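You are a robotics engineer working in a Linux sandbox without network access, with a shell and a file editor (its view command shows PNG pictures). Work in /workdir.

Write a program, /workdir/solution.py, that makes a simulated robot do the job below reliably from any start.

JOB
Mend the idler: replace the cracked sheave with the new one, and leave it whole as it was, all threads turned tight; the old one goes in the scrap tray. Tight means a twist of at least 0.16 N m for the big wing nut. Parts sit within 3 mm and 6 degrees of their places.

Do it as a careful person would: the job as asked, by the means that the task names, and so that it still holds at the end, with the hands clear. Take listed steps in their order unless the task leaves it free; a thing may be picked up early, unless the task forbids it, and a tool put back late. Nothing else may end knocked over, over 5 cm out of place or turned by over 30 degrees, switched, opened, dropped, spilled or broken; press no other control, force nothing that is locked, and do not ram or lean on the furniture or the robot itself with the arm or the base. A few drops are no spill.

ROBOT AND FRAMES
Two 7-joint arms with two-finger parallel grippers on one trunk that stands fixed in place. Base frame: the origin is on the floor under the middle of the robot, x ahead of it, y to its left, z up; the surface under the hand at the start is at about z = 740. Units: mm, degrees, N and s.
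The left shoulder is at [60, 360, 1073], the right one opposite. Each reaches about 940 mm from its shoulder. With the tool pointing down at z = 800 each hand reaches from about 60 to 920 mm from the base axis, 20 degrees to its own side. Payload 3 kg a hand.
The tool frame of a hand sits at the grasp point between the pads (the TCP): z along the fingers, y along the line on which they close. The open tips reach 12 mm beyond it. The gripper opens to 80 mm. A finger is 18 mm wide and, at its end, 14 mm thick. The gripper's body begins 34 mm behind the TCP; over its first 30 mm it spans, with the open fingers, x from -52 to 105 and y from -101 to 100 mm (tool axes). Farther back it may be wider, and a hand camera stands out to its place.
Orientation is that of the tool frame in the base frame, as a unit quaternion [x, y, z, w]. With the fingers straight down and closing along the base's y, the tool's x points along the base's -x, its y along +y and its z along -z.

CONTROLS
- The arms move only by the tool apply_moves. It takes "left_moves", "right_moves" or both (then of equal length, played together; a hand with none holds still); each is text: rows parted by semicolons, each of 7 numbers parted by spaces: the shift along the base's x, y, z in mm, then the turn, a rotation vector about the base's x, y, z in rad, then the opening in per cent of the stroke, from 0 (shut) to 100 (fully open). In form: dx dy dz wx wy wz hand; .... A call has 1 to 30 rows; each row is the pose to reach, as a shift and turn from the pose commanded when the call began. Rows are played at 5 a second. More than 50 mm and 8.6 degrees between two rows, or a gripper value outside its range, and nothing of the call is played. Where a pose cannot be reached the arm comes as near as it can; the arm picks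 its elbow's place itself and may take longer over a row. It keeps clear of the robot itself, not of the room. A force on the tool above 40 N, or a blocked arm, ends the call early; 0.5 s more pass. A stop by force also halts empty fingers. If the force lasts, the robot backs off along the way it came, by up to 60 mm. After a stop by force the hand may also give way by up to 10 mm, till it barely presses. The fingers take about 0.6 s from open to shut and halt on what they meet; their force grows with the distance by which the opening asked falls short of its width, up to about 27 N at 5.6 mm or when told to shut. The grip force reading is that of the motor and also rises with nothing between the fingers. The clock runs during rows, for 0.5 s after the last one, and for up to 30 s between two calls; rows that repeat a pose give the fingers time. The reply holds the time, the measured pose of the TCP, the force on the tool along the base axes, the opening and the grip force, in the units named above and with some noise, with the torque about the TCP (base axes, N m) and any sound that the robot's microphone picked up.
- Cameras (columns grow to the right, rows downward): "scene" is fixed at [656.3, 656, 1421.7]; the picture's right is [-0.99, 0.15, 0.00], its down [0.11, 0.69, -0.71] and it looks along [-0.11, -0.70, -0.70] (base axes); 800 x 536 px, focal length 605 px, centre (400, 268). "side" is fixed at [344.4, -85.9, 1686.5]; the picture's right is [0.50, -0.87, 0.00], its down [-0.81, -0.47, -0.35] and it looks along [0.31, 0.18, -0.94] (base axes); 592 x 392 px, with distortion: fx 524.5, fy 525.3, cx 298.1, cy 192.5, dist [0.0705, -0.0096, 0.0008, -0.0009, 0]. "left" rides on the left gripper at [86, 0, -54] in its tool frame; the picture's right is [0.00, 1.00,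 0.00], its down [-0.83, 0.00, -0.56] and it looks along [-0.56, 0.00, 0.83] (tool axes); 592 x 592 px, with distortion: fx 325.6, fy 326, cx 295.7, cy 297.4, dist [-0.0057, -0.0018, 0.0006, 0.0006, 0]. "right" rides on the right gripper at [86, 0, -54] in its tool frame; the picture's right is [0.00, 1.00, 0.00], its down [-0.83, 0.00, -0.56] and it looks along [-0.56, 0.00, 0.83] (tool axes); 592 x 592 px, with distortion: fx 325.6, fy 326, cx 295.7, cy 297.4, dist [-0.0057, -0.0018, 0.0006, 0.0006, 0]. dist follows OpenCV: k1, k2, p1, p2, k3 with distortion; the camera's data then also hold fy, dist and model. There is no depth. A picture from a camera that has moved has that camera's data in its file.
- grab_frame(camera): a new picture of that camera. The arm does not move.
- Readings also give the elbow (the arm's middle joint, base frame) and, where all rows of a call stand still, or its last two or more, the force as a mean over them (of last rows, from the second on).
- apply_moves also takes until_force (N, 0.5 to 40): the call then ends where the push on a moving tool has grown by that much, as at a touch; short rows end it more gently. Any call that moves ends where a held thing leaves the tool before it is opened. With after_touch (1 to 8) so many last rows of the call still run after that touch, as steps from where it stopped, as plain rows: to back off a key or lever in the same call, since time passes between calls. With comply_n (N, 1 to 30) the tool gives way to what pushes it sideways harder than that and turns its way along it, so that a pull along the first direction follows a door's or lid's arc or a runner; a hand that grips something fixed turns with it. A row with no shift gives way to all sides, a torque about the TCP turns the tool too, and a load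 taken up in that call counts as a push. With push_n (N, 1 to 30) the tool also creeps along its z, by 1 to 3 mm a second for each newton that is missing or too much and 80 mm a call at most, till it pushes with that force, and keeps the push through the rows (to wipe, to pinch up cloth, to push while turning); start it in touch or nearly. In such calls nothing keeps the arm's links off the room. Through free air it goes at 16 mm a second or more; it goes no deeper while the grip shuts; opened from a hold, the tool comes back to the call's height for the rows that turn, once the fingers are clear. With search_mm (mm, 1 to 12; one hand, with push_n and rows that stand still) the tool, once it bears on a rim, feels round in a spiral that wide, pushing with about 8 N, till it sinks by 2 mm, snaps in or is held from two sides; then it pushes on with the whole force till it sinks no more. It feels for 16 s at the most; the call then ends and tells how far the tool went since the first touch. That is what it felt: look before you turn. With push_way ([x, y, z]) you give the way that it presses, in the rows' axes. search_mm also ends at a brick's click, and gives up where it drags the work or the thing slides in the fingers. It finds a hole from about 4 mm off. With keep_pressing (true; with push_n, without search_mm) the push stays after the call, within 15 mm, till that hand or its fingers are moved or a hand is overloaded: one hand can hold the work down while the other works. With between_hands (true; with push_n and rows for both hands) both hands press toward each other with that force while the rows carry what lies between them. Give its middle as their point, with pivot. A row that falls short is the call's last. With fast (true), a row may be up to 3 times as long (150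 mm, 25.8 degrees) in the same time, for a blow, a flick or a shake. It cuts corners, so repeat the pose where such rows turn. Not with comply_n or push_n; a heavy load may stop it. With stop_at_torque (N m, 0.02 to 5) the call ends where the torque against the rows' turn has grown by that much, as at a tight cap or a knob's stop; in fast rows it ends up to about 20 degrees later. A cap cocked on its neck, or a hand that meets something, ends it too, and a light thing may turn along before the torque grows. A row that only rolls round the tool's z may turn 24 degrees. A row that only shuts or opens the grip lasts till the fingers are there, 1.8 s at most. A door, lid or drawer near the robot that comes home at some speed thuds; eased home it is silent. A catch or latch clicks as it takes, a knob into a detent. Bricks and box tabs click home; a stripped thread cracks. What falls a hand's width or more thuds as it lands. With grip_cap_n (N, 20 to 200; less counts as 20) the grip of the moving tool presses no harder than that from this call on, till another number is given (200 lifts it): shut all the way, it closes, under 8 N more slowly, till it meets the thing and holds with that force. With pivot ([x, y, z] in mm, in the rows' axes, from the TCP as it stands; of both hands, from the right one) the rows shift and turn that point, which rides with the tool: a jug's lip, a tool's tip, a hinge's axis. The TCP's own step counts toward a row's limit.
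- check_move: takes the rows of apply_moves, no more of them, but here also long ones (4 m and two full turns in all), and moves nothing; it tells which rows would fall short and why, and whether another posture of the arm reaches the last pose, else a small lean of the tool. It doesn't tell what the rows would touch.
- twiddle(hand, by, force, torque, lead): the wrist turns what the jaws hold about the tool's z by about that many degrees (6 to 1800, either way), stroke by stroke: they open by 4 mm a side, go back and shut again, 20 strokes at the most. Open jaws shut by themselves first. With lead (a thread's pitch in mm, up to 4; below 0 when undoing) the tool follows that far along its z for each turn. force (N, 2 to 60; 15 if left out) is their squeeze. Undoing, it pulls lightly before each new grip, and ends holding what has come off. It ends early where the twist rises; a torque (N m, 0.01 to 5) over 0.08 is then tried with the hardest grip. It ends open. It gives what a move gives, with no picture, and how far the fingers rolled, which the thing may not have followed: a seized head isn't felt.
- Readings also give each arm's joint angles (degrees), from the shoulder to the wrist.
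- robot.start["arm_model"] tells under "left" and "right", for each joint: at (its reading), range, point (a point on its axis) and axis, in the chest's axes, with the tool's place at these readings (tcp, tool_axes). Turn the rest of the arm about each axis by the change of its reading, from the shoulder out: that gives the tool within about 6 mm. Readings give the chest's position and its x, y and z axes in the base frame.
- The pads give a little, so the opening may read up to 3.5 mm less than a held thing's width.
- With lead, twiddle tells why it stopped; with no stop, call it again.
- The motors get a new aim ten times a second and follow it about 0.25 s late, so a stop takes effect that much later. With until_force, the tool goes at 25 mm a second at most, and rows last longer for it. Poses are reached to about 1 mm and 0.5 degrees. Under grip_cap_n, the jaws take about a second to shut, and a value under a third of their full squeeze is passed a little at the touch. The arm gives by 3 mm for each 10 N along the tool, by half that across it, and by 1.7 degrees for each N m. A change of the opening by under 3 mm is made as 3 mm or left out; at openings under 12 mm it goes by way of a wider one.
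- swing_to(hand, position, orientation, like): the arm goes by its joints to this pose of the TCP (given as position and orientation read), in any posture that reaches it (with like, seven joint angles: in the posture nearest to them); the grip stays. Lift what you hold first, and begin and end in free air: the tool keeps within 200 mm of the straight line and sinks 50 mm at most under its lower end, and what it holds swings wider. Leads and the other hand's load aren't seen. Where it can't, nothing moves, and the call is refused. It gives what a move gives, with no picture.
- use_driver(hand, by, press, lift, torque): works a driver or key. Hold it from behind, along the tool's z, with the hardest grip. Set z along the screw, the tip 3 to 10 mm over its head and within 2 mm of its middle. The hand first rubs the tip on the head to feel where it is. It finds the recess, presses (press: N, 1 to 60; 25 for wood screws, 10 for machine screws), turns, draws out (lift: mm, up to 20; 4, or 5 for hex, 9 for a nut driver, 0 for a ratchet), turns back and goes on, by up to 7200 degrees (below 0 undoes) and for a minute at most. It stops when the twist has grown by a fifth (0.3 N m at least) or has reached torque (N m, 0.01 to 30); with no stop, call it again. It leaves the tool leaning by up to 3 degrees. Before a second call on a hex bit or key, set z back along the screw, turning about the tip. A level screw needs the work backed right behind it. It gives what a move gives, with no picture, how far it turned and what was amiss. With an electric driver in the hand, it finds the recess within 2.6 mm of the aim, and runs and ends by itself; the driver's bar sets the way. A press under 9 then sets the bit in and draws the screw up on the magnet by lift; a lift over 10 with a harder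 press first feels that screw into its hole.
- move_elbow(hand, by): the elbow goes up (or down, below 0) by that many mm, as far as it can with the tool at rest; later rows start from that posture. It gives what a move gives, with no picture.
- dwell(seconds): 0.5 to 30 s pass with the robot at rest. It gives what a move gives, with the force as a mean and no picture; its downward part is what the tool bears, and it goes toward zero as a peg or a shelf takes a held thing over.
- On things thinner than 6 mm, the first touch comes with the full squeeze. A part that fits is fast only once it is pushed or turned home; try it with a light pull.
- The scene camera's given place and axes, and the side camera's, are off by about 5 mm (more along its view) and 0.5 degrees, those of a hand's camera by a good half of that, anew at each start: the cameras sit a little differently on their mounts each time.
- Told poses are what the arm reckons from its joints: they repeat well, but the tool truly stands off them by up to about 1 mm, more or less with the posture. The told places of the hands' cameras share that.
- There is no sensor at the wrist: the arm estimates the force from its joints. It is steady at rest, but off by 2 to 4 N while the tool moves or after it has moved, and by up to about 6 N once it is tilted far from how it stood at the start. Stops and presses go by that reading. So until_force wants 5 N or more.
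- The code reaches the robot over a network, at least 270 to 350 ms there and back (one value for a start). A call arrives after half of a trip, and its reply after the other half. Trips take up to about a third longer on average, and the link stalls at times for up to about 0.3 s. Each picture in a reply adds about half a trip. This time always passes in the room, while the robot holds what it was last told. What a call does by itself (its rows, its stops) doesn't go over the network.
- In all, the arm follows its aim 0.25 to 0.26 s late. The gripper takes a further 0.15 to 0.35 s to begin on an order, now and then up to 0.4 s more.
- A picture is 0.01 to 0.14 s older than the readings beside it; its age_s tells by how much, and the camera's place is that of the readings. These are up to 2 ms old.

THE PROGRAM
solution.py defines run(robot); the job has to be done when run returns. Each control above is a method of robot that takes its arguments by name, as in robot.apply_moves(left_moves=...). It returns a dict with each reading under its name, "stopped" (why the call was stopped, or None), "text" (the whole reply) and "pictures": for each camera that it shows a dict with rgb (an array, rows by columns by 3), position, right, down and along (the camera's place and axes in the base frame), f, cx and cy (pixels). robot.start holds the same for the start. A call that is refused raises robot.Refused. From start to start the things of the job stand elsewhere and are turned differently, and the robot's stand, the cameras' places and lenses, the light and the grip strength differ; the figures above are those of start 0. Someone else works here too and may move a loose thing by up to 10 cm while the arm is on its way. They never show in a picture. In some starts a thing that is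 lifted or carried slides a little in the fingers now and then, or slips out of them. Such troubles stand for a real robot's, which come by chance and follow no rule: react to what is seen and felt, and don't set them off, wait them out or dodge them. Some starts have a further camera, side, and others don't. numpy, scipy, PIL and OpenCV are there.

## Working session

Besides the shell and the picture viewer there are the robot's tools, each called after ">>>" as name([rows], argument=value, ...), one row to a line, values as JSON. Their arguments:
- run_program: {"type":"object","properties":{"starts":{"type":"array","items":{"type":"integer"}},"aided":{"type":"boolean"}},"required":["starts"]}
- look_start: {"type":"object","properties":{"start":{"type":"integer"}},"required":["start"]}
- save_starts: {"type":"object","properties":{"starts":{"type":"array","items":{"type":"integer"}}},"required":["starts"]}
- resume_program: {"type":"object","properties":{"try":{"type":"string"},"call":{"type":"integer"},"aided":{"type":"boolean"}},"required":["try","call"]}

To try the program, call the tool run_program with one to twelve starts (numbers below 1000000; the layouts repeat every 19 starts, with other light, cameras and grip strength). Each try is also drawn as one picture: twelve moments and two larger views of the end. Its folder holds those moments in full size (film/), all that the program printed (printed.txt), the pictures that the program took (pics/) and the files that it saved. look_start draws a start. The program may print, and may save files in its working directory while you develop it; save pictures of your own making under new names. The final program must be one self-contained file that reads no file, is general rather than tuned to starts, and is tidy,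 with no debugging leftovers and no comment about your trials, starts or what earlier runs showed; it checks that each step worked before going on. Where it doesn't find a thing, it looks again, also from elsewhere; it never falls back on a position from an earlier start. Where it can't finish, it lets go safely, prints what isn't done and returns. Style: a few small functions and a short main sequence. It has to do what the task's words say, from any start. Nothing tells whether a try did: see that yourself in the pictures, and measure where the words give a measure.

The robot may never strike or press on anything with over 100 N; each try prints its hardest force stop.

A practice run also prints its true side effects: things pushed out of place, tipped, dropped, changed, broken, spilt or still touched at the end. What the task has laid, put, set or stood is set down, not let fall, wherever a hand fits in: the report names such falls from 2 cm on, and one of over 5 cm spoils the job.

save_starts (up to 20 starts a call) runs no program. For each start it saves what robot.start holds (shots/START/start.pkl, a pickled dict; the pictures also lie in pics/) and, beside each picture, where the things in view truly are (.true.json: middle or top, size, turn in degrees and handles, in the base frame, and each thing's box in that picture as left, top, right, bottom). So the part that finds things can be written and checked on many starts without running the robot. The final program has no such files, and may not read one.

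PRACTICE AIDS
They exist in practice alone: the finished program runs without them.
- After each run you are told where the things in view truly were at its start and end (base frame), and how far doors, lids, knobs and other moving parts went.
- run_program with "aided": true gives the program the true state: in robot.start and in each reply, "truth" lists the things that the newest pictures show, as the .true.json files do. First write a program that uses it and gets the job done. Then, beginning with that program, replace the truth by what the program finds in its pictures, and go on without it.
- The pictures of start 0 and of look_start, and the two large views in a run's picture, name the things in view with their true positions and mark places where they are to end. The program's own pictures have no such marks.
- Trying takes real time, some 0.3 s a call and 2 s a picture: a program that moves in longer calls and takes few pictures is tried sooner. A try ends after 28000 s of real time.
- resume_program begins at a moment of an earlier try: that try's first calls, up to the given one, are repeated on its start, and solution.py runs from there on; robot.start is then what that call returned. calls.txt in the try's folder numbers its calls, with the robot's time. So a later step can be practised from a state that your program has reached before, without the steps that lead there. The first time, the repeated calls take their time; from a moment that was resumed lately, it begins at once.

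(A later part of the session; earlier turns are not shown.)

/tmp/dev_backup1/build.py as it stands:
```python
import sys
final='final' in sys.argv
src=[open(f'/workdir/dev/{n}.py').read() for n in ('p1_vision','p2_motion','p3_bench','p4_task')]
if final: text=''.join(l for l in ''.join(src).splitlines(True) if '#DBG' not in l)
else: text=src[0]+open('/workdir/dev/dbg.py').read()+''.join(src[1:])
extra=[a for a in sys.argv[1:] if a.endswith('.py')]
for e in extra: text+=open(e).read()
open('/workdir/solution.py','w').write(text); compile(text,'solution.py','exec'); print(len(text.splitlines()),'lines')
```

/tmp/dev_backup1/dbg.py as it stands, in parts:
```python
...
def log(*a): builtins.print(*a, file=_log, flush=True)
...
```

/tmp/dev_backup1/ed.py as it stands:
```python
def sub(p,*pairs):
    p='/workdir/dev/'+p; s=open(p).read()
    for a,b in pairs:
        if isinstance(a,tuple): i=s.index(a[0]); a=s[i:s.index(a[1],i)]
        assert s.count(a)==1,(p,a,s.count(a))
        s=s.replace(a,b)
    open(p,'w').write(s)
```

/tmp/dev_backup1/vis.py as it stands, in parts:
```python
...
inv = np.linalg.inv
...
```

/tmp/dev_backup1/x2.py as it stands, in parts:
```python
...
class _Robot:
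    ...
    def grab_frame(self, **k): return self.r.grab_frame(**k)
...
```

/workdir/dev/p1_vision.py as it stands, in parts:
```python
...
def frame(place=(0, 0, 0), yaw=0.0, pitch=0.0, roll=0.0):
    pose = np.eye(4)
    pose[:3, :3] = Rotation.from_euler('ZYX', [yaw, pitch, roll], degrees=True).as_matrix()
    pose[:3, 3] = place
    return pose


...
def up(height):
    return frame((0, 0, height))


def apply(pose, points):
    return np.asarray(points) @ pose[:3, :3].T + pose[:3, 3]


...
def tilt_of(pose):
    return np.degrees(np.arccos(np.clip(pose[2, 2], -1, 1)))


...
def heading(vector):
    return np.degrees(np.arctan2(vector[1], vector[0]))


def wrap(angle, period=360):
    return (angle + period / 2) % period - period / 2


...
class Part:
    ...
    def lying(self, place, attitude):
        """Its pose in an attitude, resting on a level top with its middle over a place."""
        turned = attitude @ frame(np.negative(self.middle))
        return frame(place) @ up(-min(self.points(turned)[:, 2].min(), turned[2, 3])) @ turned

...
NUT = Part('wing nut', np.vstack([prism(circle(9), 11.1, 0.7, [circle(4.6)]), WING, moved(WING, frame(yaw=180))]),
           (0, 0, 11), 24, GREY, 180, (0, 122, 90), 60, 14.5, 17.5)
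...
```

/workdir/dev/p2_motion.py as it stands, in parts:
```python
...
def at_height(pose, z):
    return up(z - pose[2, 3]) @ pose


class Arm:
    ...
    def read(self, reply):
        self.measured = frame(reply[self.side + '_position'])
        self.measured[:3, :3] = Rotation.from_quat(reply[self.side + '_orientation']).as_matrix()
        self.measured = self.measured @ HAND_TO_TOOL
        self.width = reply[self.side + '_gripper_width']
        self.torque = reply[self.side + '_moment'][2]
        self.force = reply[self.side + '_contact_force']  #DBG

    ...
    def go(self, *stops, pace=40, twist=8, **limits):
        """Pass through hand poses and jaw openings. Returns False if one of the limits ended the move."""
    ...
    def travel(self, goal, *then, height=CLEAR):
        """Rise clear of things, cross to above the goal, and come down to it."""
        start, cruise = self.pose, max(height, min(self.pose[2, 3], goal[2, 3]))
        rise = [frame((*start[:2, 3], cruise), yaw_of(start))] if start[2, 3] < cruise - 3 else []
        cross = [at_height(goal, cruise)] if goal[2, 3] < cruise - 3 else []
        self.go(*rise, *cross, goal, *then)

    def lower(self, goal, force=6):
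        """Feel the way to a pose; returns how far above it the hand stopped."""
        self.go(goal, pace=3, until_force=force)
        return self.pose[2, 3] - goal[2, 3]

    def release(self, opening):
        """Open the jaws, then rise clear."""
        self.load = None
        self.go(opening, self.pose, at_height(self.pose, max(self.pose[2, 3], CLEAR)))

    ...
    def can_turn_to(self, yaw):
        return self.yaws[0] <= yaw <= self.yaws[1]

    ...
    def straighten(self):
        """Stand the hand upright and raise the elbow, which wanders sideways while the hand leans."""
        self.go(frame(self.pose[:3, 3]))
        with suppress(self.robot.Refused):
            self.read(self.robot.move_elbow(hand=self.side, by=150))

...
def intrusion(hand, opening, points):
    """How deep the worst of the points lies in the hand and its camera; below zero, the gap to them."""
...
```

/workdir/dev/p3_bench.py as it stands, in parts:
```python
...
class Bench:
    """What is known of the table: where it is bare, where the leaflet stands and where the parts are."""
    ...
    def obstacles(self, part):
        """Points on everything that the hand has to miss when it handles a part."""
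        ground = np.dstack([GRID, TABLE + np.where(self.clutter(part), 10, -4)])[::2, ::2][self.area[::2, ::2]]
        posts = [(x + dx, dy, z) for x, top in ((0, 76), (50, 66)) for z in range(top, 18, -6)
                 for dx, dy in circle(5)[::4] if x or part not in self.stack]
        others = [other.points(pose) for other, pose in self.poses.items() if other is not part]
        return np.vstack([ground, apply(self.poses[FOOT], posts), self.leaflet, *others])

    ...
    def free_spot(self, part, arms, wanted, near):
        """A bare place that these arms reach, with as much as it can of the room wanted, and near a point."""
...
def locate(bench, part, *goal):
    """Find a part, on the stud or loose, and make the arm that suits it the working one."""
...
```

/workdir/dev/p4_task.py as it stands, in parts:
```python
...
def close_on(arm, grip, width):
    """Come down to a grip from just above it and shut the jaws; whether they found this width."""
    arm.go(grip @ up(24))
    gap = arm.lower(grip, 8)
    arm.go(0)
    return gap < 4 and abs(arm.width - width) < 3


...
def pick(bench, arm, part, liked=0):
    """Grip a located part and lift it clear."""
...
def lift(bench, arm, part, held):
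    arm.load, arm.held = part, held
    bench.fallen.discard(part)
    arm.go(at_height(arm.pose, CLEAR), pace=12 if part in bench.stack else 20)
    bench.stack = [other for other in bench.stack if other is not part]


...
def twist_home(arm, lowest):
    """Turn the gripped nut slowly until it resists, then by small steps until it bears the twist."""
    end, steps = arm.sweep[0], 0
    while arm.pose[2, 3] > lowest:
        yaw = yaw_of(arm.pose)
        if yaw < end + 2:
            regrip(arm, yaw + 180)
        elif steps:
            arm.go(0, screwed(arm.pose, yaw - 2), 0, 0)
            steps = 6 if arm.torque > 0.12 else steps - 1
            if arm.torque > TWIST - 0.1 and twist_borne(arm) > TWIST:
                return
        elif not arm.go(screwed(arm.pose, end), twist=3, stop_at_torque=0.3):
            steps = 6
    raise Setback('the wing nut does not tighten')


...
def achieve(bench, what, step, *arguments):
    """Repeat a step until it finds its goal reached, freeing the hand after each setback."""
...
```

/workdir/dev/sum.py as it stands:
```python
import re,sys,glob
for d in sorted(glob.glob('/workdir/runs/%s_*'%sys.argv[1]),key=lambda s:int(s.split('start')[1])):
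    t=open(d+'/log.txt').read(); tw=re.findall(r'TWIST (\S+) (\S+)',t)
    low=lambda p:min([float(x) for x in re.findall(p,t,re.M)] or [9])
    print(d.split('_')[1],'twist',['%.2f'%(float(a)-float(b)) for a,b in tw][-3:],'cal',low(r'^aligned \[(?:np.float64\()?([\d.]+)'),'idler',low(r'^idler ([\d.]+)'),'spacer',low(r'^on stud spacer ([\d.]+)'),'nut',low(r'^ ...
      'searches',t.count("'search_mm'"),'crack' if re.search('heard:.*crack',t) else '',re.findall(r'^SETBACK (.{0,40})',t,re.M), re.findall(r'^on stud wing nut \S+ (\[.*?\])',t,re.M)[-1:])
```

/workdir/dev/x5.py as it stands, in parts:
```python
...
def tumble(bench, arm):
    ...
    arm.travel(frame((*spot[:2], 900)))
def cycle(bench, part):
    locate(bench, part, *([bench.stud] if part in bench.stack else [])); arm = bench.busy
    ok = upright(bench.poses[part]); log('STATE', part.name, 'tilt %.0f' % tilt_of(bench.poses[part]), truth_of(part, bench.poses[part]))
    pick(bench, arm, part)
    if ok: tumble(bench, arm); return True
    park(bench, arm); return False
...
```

```bash
cd /workdir; cp solution.py /tmp/sol_027.py; python3 dev/sum.py 027 | cut -c1-250; echo; awk '/== fit the wing nut/{p=1} /== tighten/{p=0} p' runs/027_start36/log.txt | grep '^find wing\|^grip\|^set down\|SETB\|^drag\|passed its\|^in hand' | sed 's/wing nut //; s/ -> \[[^]]*\]//; s/ E \[[^]]*\]//; s/(the readings.*//' | cut -c1-150
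```

```text
start31 twist ['0.27', '0.32', '0.57'] cal 0.53 idler 0.53 spacer 0.42 nut 0.51 0.55 searches 0  ['the new sheave is not where it was'] ['[-0.2 -0.3 59.8 y3.6 t-0.1,-0.1]']
start32 twist ['0.30', '0.29', '0.44'] cal 0.59 idler 0.52 spacer 0.43 nut 0.51 0.55 searches 1  [] ['[-0.1 0.0 60.2 y161.5 t-0.1,-0.2]']
start33 twist ['0.49'] cal 0.6 idler 0.54 spacer 0.43 nut 0.5 0.53 searches 1  ['the cable guard slipped'] ['[0.2 0.1 60.0 y146.3 t0.2,-0.7]']
start34 twist ['0.20', '0.26', '0.75'] cal 0.58 idler 0.5 spacer 0.41 nut 0.49 0.53 searches 0  ['the wing nut is not where it was'] ['[-0.1 -0.0 59.9 y170.2 t0.1,-0.5]']
start35 twist ['0.27', '0.40', '0.74'] cal 0.59 idler 0.54 spacer 0.42 nut 0.55 0.53 searches 1  ['the new sheave slipped'] ['[0.0 -0.4 60.2 y144.4 t-0.3,0.3]']
start36 twist ['0.50'] cal 0.58 idler 0.52 spacer 0.48 nut 0.55 0.45 searches 1  ['the wing nut is not where it was', 'the wing nut slipped', 'the wing nut had to be drawn clear first', 'the wing nut slipped', 'the wing nut slipped', 'the wing nut sl
start37 twist ['0.44'] cal 0.55 idler 0.53 spacer 0.45 nut 0.52 0.56 searches 0  ['the cracked sheave is not where it was'] ['[-0.0 0.1 60.2 y-3.0 t-0.4,-0.1]']
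start1007 twist ['0.52'] cal 0.66 idler 0.57 spacer 0.47 nut 0.56 0.52 searches 1  [] ['[0.1 -0.3 60.1 y76.5 t0.2,-0.2]']
start2031 twist ['0.95'] cal 0.58 idler 0.53 spacer 0.48 nut 0.55 0.57 searches 1  [] ['[0.2 -0.8 61.5 y167.3 t-0.2,-0.1]']
start5003 twist ['0.68'] cal 0.58 idler 0.54 spacer 0.46 nut 0.49 0.52 searches 1  [] ['[-0.1 0.0 59.2 y163.6 t0.7,-0.6]']
start77777 twist ['0.25', '0.28', '0.76'] cal 0.54 idler 0.52 spacer 0.45 nut 0.47 0.56 searches 2  [] ['[-0.1 -0.3 60.5 y174.2 t-0.4,0.1]']
start123456 twist ['0.82'] cal 0.56 idler 0.53 spacer 0.45 nut 0.53 0.53 searches 0  [] ['[0.2 0.1 60.1 y161.1 t-0.3,-0.0]']

find 0.58 [584.2 -179.1 740.1 y146.0 t1.0,-0.2]  
grip [584.2 -179.1 754.5 y-9.0 t0.0,0.0] intrusion -6.5
SETBACK the is not where it was
find 0.61 [522.7 -221.0 739.8 y151.2 t0.3,0.2]  
grip [522.7 -221.0 754.5 y-3.8 t0.0,0.0] intrusion -6.5
SETBACK the slipped
find 0.46 [580.6 -143.4 748.8 y126.4 t65.1,-24.2]  
grip [595.2 -150.0 754.7 y-24.3 t-18.2,8.1] intrusion 14.7
drag [590.5 -147.9 770.7 y6.4 t-0.0,0.0] intrusion -5.4 shift [-10.42 -59.09   0.  ]
  go r t499 [580.4 -206.7 770.0 y6.1 t0.2,0.2] w 0.0 F [0.4, -0.3, 2.3] Mz -0.02 {'push_n': 5} stopped in row 9 (right hand): the force on the tool pa
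SETBACK the had to be drawn clear first
find 0.53 [576.6 -171.5 749.1 y144.1 t64.6,-25.1]  
grip [591.1 -178.3 754.7 y-25.2 t-18.0,8.4] intrusion -3.2
set down [585.4 -325.6 754.7 y120.0 t9.8,-17.2] intrusion -3.5
SETBACK the slipped
find 0.48 [642.0 -346.8 753.0 y-176.9 t5.2,-56.2]DOWN  
grip [643.1 -356.3 751.3 y96.3 t0.0,0.0] intrusion -3.3
set down [573.7 -194.0 752.6 y0.0 t38.2,-0.0] intrusion -2.1
find 0.48 [574.7 -193.6 753.7 y91.5 t-59.8,0.4]DOWN  
grip [564.7 -193.5 751.3 y-0.5 t0.0,0.0] intrusion -3.3
set down [573.8 -192.0 753.2 y-0.0 t35.2,0.0] intrusion -2.7
find 0.50 [574.8 -191.5 753.9 y88.1 t-59.2,0.5]DOWN  
grip [564.9 -191.4 751.3 y-0.6 t0.0,0.0] intrusion -3.3
set down [573.9 -192.0 753.2 y-0.0 t35.8,-0.0] intrusion -2.8
find 0.46 [575.7 -193.0 752.5 y89.9 t-65.7,0.8]DOWN  
grip [565.0 -192.8 751.3 y-0.9 t0.0,0.0] intrusion -3.3
set down [572.9 -194.5 753.1 y-30.0 t25.1,-14.2] intrusion -1.6
find 0.48 [581.3 -201.1 750.7 y119.8 t-57.9,30.7]DOWN  
grip [569.5 -194.0 754.7 y-31.1 t-17.0,10.2] intrusion -2.9
set down [591.6 -332.1 758.6 y-30.0 t37.8,-20.7] intrusion -5.7
SETBACK the slipped
find 0.47 [647.8 -346.7 753.2 y-176.2 t6.8,-56.4]DOWN  
grip [649.1 -356.3 751.3 y98.1 t0.0,0.0] intrusion -3.3
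set down [573.6 -194.0 752.5 y0.0 t37.7,-0.0] intrusion -2.1
find 0.45 [573.5 -192.8 752.5 y-75.2 t-71.6,-0.1]DOWN  
grip [562.3 -192.9 751.3 y0.1 t0.0,0.0] intrusion -3.3
SETBACK the slipped
find 0.54 [513.0 -195.6 754.0 y77.3 t-55.1,11.2]DOWN  
grip [503.6 -193.4 751.3 y-13.3 t0.0,0.0] intrusion -3.3
set down [571.7 -195.0 753.0 y-30.0 t31.9,-17.7] intrusion -1.4
find 0.45 [572.5 -194.8 753.0 y64.4 t-48.8,27.3]DOWN  
grip [563.8 -189.4 751.3 y-31.4 t0.0,0.0] intrusion -3.3
set down [573.6 -194.0 753.2 y-0.0 t33.2,0.0] intrusion -2.4
find 0.52 [575.3 -194.0 753.9 y92.5 t-58.7,0.2]DOWN  
grip [565.5 -193.9 751.3 y-0.2 t0.0,0.0] intrusion -3.3
set down [574.5 -193.7 753.5 y-30.0 t30.8,-17.2] intrusion -1.8
find 0.46 [574.3 -193.9 754.0 y69.4 t-50.3,28.1]DOWN  
grip [565.3 -188.4 751.3 y-31.5 t0.0,0.0] intrusion -3.3
set down [573.1 -192.6 753.1 y-30.0 t26.1,-14.7] intrusion -1.7
find 0.45 [575.3 -192.9 752.5 y66.6 t-51.0,26.8]DOWN  
grip [566.2 -187.6 751.3 y-30.1 t0.0,0.0] intrusion -3.3
set down [573.1 -194.6 753.1 y-30.0 t26.5,-14.9] intrusion -1.7
find 0.50 [580.3 -201.5 750.8 y118.6 t-56.9,31.8]DOWN  
grip [568.6 -194.2 754.7 y-32.2 t-16.8,10.5] intrusion -3.0
SETBACK the slipped
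find 0.51 [580.6 -200.7 748.7 y126.5 t50.8,-38.9]  
grip [591.4 -209.4 754.7 y141.0 t15.4,-12.4] intrusion -3.5
set down [592.9 -333.7 757.6 y-30.0 t37.8,-20.7] intrusion -4.9
find 0.57 [594.4 -334.9 740.6 y72.6 t0.8,2.0]  
grip [594.4 -334.9 754.5 y47.6 t0.0,0.0] intrusion -6.5
in hand 0.48 [-0.0 -0.3 -14.5 y25.6 t-0.0,0.2] | free 0.49 [-0.5 -0.6 -14.2 y25.3 t0.3,1.1] | was [-0.0 0.0 -14.5 y25.0 t0.0,-0.0] 
in hand 0.50 [0.0 -0.3 -14.6 y25.3 t0.2,0.5] | free 0.51 [-0.8 -0.6 -14.1 y25.0 t0.6,1.4] | was [-0.0 -0.3 -14.5 y25.6 t-0.0,0.2] 
```

```bash
cd /workdir; grep -B14 -A12 'SETBACK' runs/027_start37/log.txt | grep -v '^  go\|^  pic' | cut -c1-150; echo; awk '/== tighten/{p=1} /== check/{p=0} p' runs/027_start5003/log.txt | sed -n 's/^  go .* y\([-0-9.]*\) t[^]]*\] -> \[\S* \S* \(\S*\) y\([-0-9.]*\) .*Mz \([-0-9.]*\) \(.\?\).*/\1>\3:\4\5/p; s/^TWIST \(.*\)/[\1]/p' | tail -32 | tr '\n' ' '
```

```text
find scrap tray 0.85 [698.8 155.4 739.9 y89.8 t0.0,0.0]  
find cracked sheave 0.91 [562.1 111.9 740.7 y0.0 t-0.2,-0.0]  
grip cracked sheave [562.1 111.9 761.0 y0.0 t0.0,0.0] intrusion -13.0
pick cracked sheave 0.01 [561.9 111.7 740.0 y0.0 t0.0,0.0] 
SETBACK the cracked sheave is not where it was
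== scrap the cracked sheave
find scrap tray 0.86 [698.7 155.1 739.9 y89.6 t0.0,0.0]  
find cracked sheave 0.93 [534.8 36.1 739.2 y-0.0 t-0.1,0.4]  

-87.9>-87.7:-0.06  -110.0>-110.0:-0.05{ 70.0>70.2:0.08  -20.0>-19.8:-0.14{ -110.0>-40.1:0.09{ -42.1>-41.8:0.03  -44.1>-44.0:-0.02  -46.1>-45.9:0.0  -48.1>-48.1:0.02  -50.1>-49.9:-0.01  -52.1>-52.1:0.01  -110.0>-109.8:-0.01{ 70.0>70.0:-0.13  -20.0>57.6:-0.1{ 55.6>56.1:0.14  53.6>53.8:0.15  51.6>51.8:0.14  49.6>49.7:0.05  47.6>47.6:-0.06  45.6>45.6:0.01  43.6>43.8:0.06  41.6>41.9:0.06  39.6>40.0:0.08  -50.1>6.5:-0.38{ 4.5>5.3:0.03  2.5>3.9:0.44  2.5>2.7:-0.24  [0.44 -0.24] 2.5>2.9:0.01  -0.0>0.3:-0.11  -0.0>-0.1:0.09  -0.0>-0.1:0.03  
```

```bash
cd /workdir; export PYTHONPATH=$PYTHONPATH:/workdir/dev; python3 - <<'EOF'
from ed import sub
sub('p4_task.py',("twist=3, stop_at_torque=0.3","twist=2, stop_at_torque=0.3"))
s=open('dev/x5.py').read(); s=s[:s.index('def cycle')]
s+='''
def true_nut(arm):
    r = arm.robot.grab_frame(camera=arm.side); t = [t for t in r['truth'] if t['name'] == 'big wing nut']
    return '%s@%.0f' % (t[0]['tilt'], t[0]['centre'][2] - 740) if t else '?'
VARIANTS = [(0, 85, 0.5), (0, 92, -1), (-12, 88, -1), (-20, 88, -1), (-20, 75, -1), (-12, 80, -1)]
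def trial(bench, arm, lean, target, dz):
    pose = bench.poses[NUT]; out = []
    spin = wrap(heading(-pose[:, 2]))
    if not arm.can_turn_to(spin) : return False
    centre = (*apply(pose, (0, 0, 15))[:2], 740 + 5.5)
    grip = frame(centre, spin, lean) @ frame((3, 0, 5)); grip = at_height(grip, 740 + 12 * np.cos(np.radians(lean)) + 9 * np.sin(np.radians(-lean)) - 0.7)
    if intrusion(grip, 62, bench.obstacles(NUT)) > 0: return False
    arm.travel(grip @ up(45), 62); out.append(true_nut(arm))
    if not close_on(arm, grip, 44): log('VAR', lean, target, dz, 'missed'); arm.release(62); return True
    out.append(true_nut(arm)); lift(bench, arm, NUT, inv(arm.pose) @ pose); out.append(true_nut(arm))
    place = bench.free_spot(NUT, [arm], 115, (600, 150 * arm.sign)); pitch = 122 + lean - target
    goal = NUT.lying(place, frame(yaw=15 * arm.sign, pitch=pitch) @ frame(-arm.held[:3, 3]) @ arm.held) @ inv(arm.held)
    arm.travel(up(25) @ goal); out.append(true_nut(arm)); gap = arm.lower(up(dz) @ goal); out.append('gap%.1f' % (arm.measured[2, 3] - goal[2, 3])); out.append(true_nut(arm))
    arm.load = None; arm.go(62, arm.pose); out.append(true_nut(arm)); bench.poses[NUT] = goal @ arm.held; arm.release(62); out.append(true_nut(arm)); arm.straighten()
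    log('VAR', lean, target, dz, 'est %.0f' % tilt_of(pose), *out); return True
def cycle(bench):
    global _k
    locate(bench, NUT); arm = bench.busy; tilt = tilt_of(bench.poses[NUT])
    if tilt > 105 and trial(bench, arm, *VARIANTS[_k % len(VARIANTS)]): _k += 1; return True
    pick(bench, arm, NUT)
    if tilt < 45: tumble(bench, arm); return True
    lean = np.degrees(np.arctan2(arm.held[0, 2], arm.held[2, 2])); place = bench.free_spot(NUT, [arm], 115, (600, 150 * arm.sign))
    yaw, pitch = (15, -20) if lean < 0 else (-120, 120 - lean)
    if lean < 0 and lean > -88: pitch = -30
    goal = NUT.lying(place, frame(yaw=yaw * arm.sign, pitch=pitch) @ frame(-arm.held[:3, 3]) @ arm.held) @ inv(arm.held)
    arm.travel(up(25) @ goal); arm.lower(up(10 if pitch == -30 else 2) @ goal); bench.poses[NUT] = goal @ arm.held; arm.release(62); arm.straighten(); return True
def run(robot):
    global _rng, _k
    _rng = np.random.default_rng(int(robot.start['pictures']['left']['rgb'].sum())); _k = int(_rng.integers(6))
    bench = Bench(robot); achieve(bench, 'bearings', get_bearings)
    for arm in bench.arms: achieve(bench, 'cal', calibrate, arm)
    achieve(bench, 'unscrew', unscrew)
    for k in range(26): achieve(bench, 'cycle', cycle)
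'''
open('dev/x8.py','w').write(s)
EOF
python3 dev/build.py dev/x8.py
```

```text
1224 lines
```

>>> run_program(starts=[9,12,20,28], aided=true)

```text
start 9: the program ran to its end; ended at 955 s after 552 calls; force stops 0; side effects: none; picture: runs/028_start9/film.png
truly, at the start (base frame, mm): idler foot middle [638.0, 85.0, 778.0], turned -50.0 degrees; sheave middle [713.0, -101.0, 757.0], turned 64.0 degrees; idler spacer middle [624.0, 102.0, 787.0], turned -50.0 degrees; yellow cable guard middle [640.0, 83.0, 796.0], turned -50.0 degrees; big wing nut middle [624.0, 102.0, 811.0], turned -50.0 degrees; cracked sheave middle [624.0, 102.0, 773.0], turned -50.0 degrees; scrap tray top [700.0, 355.0, 744.0], turned -90.0 degrees; sheave board middle [769.0, -113.0, 748.0], turned -92.0 degrees; scrap tray middle [700.0, 355.0, 755.0], turned -90.0 degrees
truly, at the end (base frame, mm): idler foot middle [638.0, 85.0, 778.0], turned -50.0 degrees; sheave middle [713.0, -101.0, 757.0], turned 64.0 degrees; idler spacer middle [624.0, 102.0, 787.0], turned -50.0 degrees; yellow cable guard middle [640.0, 83.0, 796.0], turned -50.0 degrees; big wing nut middle [599.0, -188.0, 748.0], turned 65.0 degrees; cracked sheave middle [624.0, 102.0, 773.0], turned -50.0 degrees; scrap tray top [700.0, 355.0, 744.0], turned -90.0 degrees; sheave board middle [769.0, -113.0, 748.0], turned -92.0 degrees; scrap tray middle [700.0, 355.0, 755.0], turned -90.0 degrees

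start 12: the program ran to its end; ended at 917 s after 533 calls; force stops 0; side effects: none; picture: runs/028_start12/film.png
truly, at the start (base frame, mm): idler foot middle [740.0, 93.0, 778.0], turned -139.0 degrees; sheave middle [746.0, -114.0, 759.0], turned -13.0 degrees; idler spacer middle [757.0, 108.0, 787.0], turned -139.0 degrees; yellow cable guard middle [738.0, 91.0, 796.0], turned -139.0 degrees; big wing nut middle [757.0, 108.0, 811.0], turned -139.0 degrees; cracked sheave middle [757.0, 108.0, 773.0], turned -139.0 degrees; scrap tray top [642.0, 388.0, 744.0], turned -93.0 degrees; sheave board middle [690.0, -96.0, 748.0], turned -66.0 degrees; scrap tray middle [642.0, 388.0, 755.0], turned -93.0 degrees; idler leaflet middle [915.0, 169.0, 885.0], turned -88.0 degrees
truly, at the end (base frame, mm): idler foot middle [740.0, 94.0, 778.0], turned -139.0 degrees; brass thrust ring middle [756.0, 108.0, 761.0], turned -139.0 degrees; sheave middle [746.0, -114.0, 759.0], turned -13.0 degrees; idler spacer middle [756.0, 108.0, 787.0], turned -139.0 degrees; yellow cable guard middle [737.0, 92.0, 796.0], turned -139.0 degrees; big wing nut middle [602.0, 186.0, 749.0], turned 106.0 degrees; cracked sheave middle [756.0, 108.0, 773.0], turned -139.0 degrees; scrap tray top [642.0, 388.0, 744.0], turned -93.0 degrees; scrap tray middle [642.0, 388.0, 755.0], turned -93.0 degrees; idler leaflet middle [915.0, 169.0, 885.0], turned -88.0 degrees; sheave board middle [690.0, -96.0, 748.0], turned -66.0 degrees

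start 20: the program crashed; ended at 668 s after 312 calls; force stops 0; side effects: none; picture: runs/028_start20/film.png
truly, at the start (base frame, mm): idler foot middle [735.0, 60.0, 778.0], turned -25.0 degrees; sheave middle [741.0, -119.0, 759.0], turned -25.0 degrees; idler spacer middle [715.0, 69.0, 787.0], turned -25.0 degrees; yellow cable guard middle [738.0, 58.0, 796.0], turned -25.0 degrees; big wing nut middle [715.0, 69.0, 811.0], turned -25.0 degrees; cracked sheave middle [715.0, 69.0, 773.0], turned -25.0 degrees; scrap tray top [700.0, 305.0, 744.0], turned -90.0 degrees; sheave board middle [777.0, -108.0, 748.0], turned -93.0 degrees; scrap tray middle [700.0, 305.0, 755.0], turned -90.0 degrees
truly, at the end (base frame, mm): idler foot middle [735.0, 60.0, 778.0], turned -25.0 degrees; sheave middle [745.0, -120.0, 759.0], turned -24.0 degrees; idler spacer middle [715.0, 69.0, 787.0], turned -25.0 degrees; yellow cable guard middle [738.0, 58.0, 796.0], turned -25.0 degrees; big wing nut middle [599.0, -78.0, 749.0], turned 74.0 degrees; cracked sheave middle [715.0, 69.0, 773.0], turned -25.0 degrees; scrap tray top [700.0, 305.0, 744.0], turned -90.0 degrees; idler leaflet middle [926.0, 211.0, 885.0], turned -89.0 degrees; scrap tray middle [700.0, 305.0, 755.0], turned -90.0 degrees; sheave board middle [777.0, -108.0, 748.0], turned -93.0 degrees
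cycle: the jaws missed the wing nut; trying again
cycle: the wing nut had to be drawn clear first; trying again
Traceback (most recent call last):
  File "solution.py", line 1224, in run
    for k in range(26): achieve(bench, 'cycle', cycle)
                        ~~~~~~~^^^^^^^^^^^^^^^^^^^^^^^
  File "solution.py", line 1139, in achieve
    if step(bench, *arguments):
       ~~~~^^^^^^^^^^^^^^^^^^^
  File "solution.py", line 1209, in cycle
    locate(bench, NUT); arm = bench.busy; tilt = tilt_of(bench.poses[NUT])
    ~~~~~~^^^^^^^^^^^^
  File "solution.py", line 771, in locate
    find(bench, part, *goal)
    ~~~~^^^^^^^^^^^^^^^^^^^^
  File "solution.py", line 695, in find
    raise Stuck('the %s cannot be found' % part.name)
<run_path>.Stuck: the wing nut cannot be found

start 28: the program ran to its end; ended at 923 s after 550 calls; force stops 0; side effects: none; picture: runs/028_start28/film.png
truly, at the start (base frame, mm): idler foot middle [638.0, 85.0, 778.0], turned -50.0 degrees; sheave middle [713.0, -101.0, 757.0], turned 64.0 degrees; idler spacer middle [624.0, 102.0, 787.0], turned -50.0 degrees; yellow cable guard middle [640.0, 83.0, 796.0], turned -50.0 degrees; big wing nut middle [624.0, 102.0, 811.0], turned -50.0 degrees; cracked sheave middle [624.0, 102.0, 773.0], turned -50.0 degrees; scrap tray top [700.0, 355.0, 744.0], turned -90.0 degrees; sheave board middle [769.0, -113.0, 748.0], turned -92.0 degrees; scrap tray middle [700.0, 355.0, 755.0], turned -90.0 degrees
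truly, at the end (base frame, mm): idler foot middle [638.0, 85.0, 778.0], turned -50.0 degrees; sheave middle [713.0, -101.0, 757.0], turned 64.0 degrees; yellow cable guard middle [640.0, 83.0, 796.0], turned -50.0 degrees; big wing nut middle [569.0, -155.0, 749.0], turned -103.0 degrees; cracked sheave middle [624.0, 102.0, 773.0], turned -50.0 degrees; scrap tray top [700.0, 355.0, 744.0], turned -90.0 degrees; sheave board middle [769.0, -113.0, 748.0], turned -92.0 degrees; scrap tray middle [700.0, 355.0, 755.0], turned -90.0 degrees
```

```bash
cd /workdir && ls runs | tail -15 && grep VAR runs/028_start*/log.txt
```

```text
027_start123456
027_start2031
027_start31
027_start32
027_start33
027_start34
027_start35
027_start36
027_start37
027_start5003
027_start77777
028_start12
028_start20
028_start28
028_start9
runs/028_start12/log.txt:VAR 0 92 -1 est 115 122@8 122@8 122@116 91@34 gap1.1 91@11 90@9 90@9
runs/028_start12/log.txt:VAR -12 88 -1 est 114 122@8 122@8 122@115 88@35 gap-0.3 90@9 90@9 90@9
runs/028_start12/log.txt:VAR -20 88 -1 est 115 122@8 122@8 122@114 88@35 gap-0.3 89@9 90@9 90@9
runs/028_start12/log.txt:VAR -20 75 -1 est 124 122@8 122@8 122@114 75@35 gap0.6 76@11 122@8 122@8
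runs/028_start12/log.txt:VAR -12 80 -1 est 124 122@8 122@8 122@115 80@34 gap1.5 83@10 90@9 90@9
runs/028_start20/log.txt:VAR 0 85 0.5 missed
runs/028_start28/log.txt:VAR -12 88 -1 est 117 122@8 122@8 122@114 88@34 gap0.1 88@9 90@9 90@9
runs/028_start28/log.txt:VAR -20 88 -1 est 113 122@8 122@8 122@115 88@35 gap-0.4 89@9 90@9 90@9
runs/028_start28/log.txt:VAR -20 75 -1 est 115 122@8 121@8 121@114 74@35 gap0.4 75@12 122@8 122@8
runs/028_start28/log.txt:VAR -12 80 -1 est 114 122@8 122@8 122@115 80@35 gap-0.8 83@10 90@9 90@9
runs/028_start28/log.txt:VAR 0 85 0.5 est 124 122@8 122@8 122@117 85@33 gap2.9 85@11 122@8 122@8
runs/028_start28/log.txt:VAR 0 92 -1 est 115 122@8 122@8 122@117 92@34 gap2.4 92@11 90@9 90@9
runs/028_start28/log.txt:VAR -12 88 -1 est 116 122@8 122@8 122@115 88@34 gap-1.1 89@9 90@9 90@9
runs/028_start28/log.txt:VAR -20 88 -1 est 116 122@8 122@8 122@115 88@35 gap-0.5 88@10 90@9 90@9
runs/028_start9/log.txt:VAR -12 88 -1 est 117 122@8 121@8 121@114 87@34 gap-0.3 90@9 90@9 90@9
runs/028_start9/log.txt:VAR -20 88 -1 est 117 122@8 121@8 121@114 87@32 gap0.8 90@9 90@9 90@9
runs/028_start9/log.txt:VAR -20 75 -1 est 117 122@8 123@8 123@114 76@35 gap0.3 77@11 122@8 122@8
runs/028_start9/log.txt:VAR -12 80 -1 est 116 122@8 121@8 121@114 79@35 gap0.1 83@10 90@9 90@9
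runs/028_start9/log.txt:VAR 0 85 0.5 est 118 122@8 122@8 122@117 85@34 gap2.6 85@11 122@8 122@8
runs/028_start9/log.txt:VAR 0 92 -1 est 114 122@8 122@8 122@116 92@32 gap3.2 92@11 90@9 90@9
runs/028_start9/log.txt:VAR -12 88 -1 est 116 122@8 122@8 122@115 87@32 gap1.4 90@9 90@9 90@9
runs/028_start9/log.txt:VAR -20 88 -1 est 116 122@8 122@8 122@114 88@32 gap0.9 90@9 90@9 90@9
```

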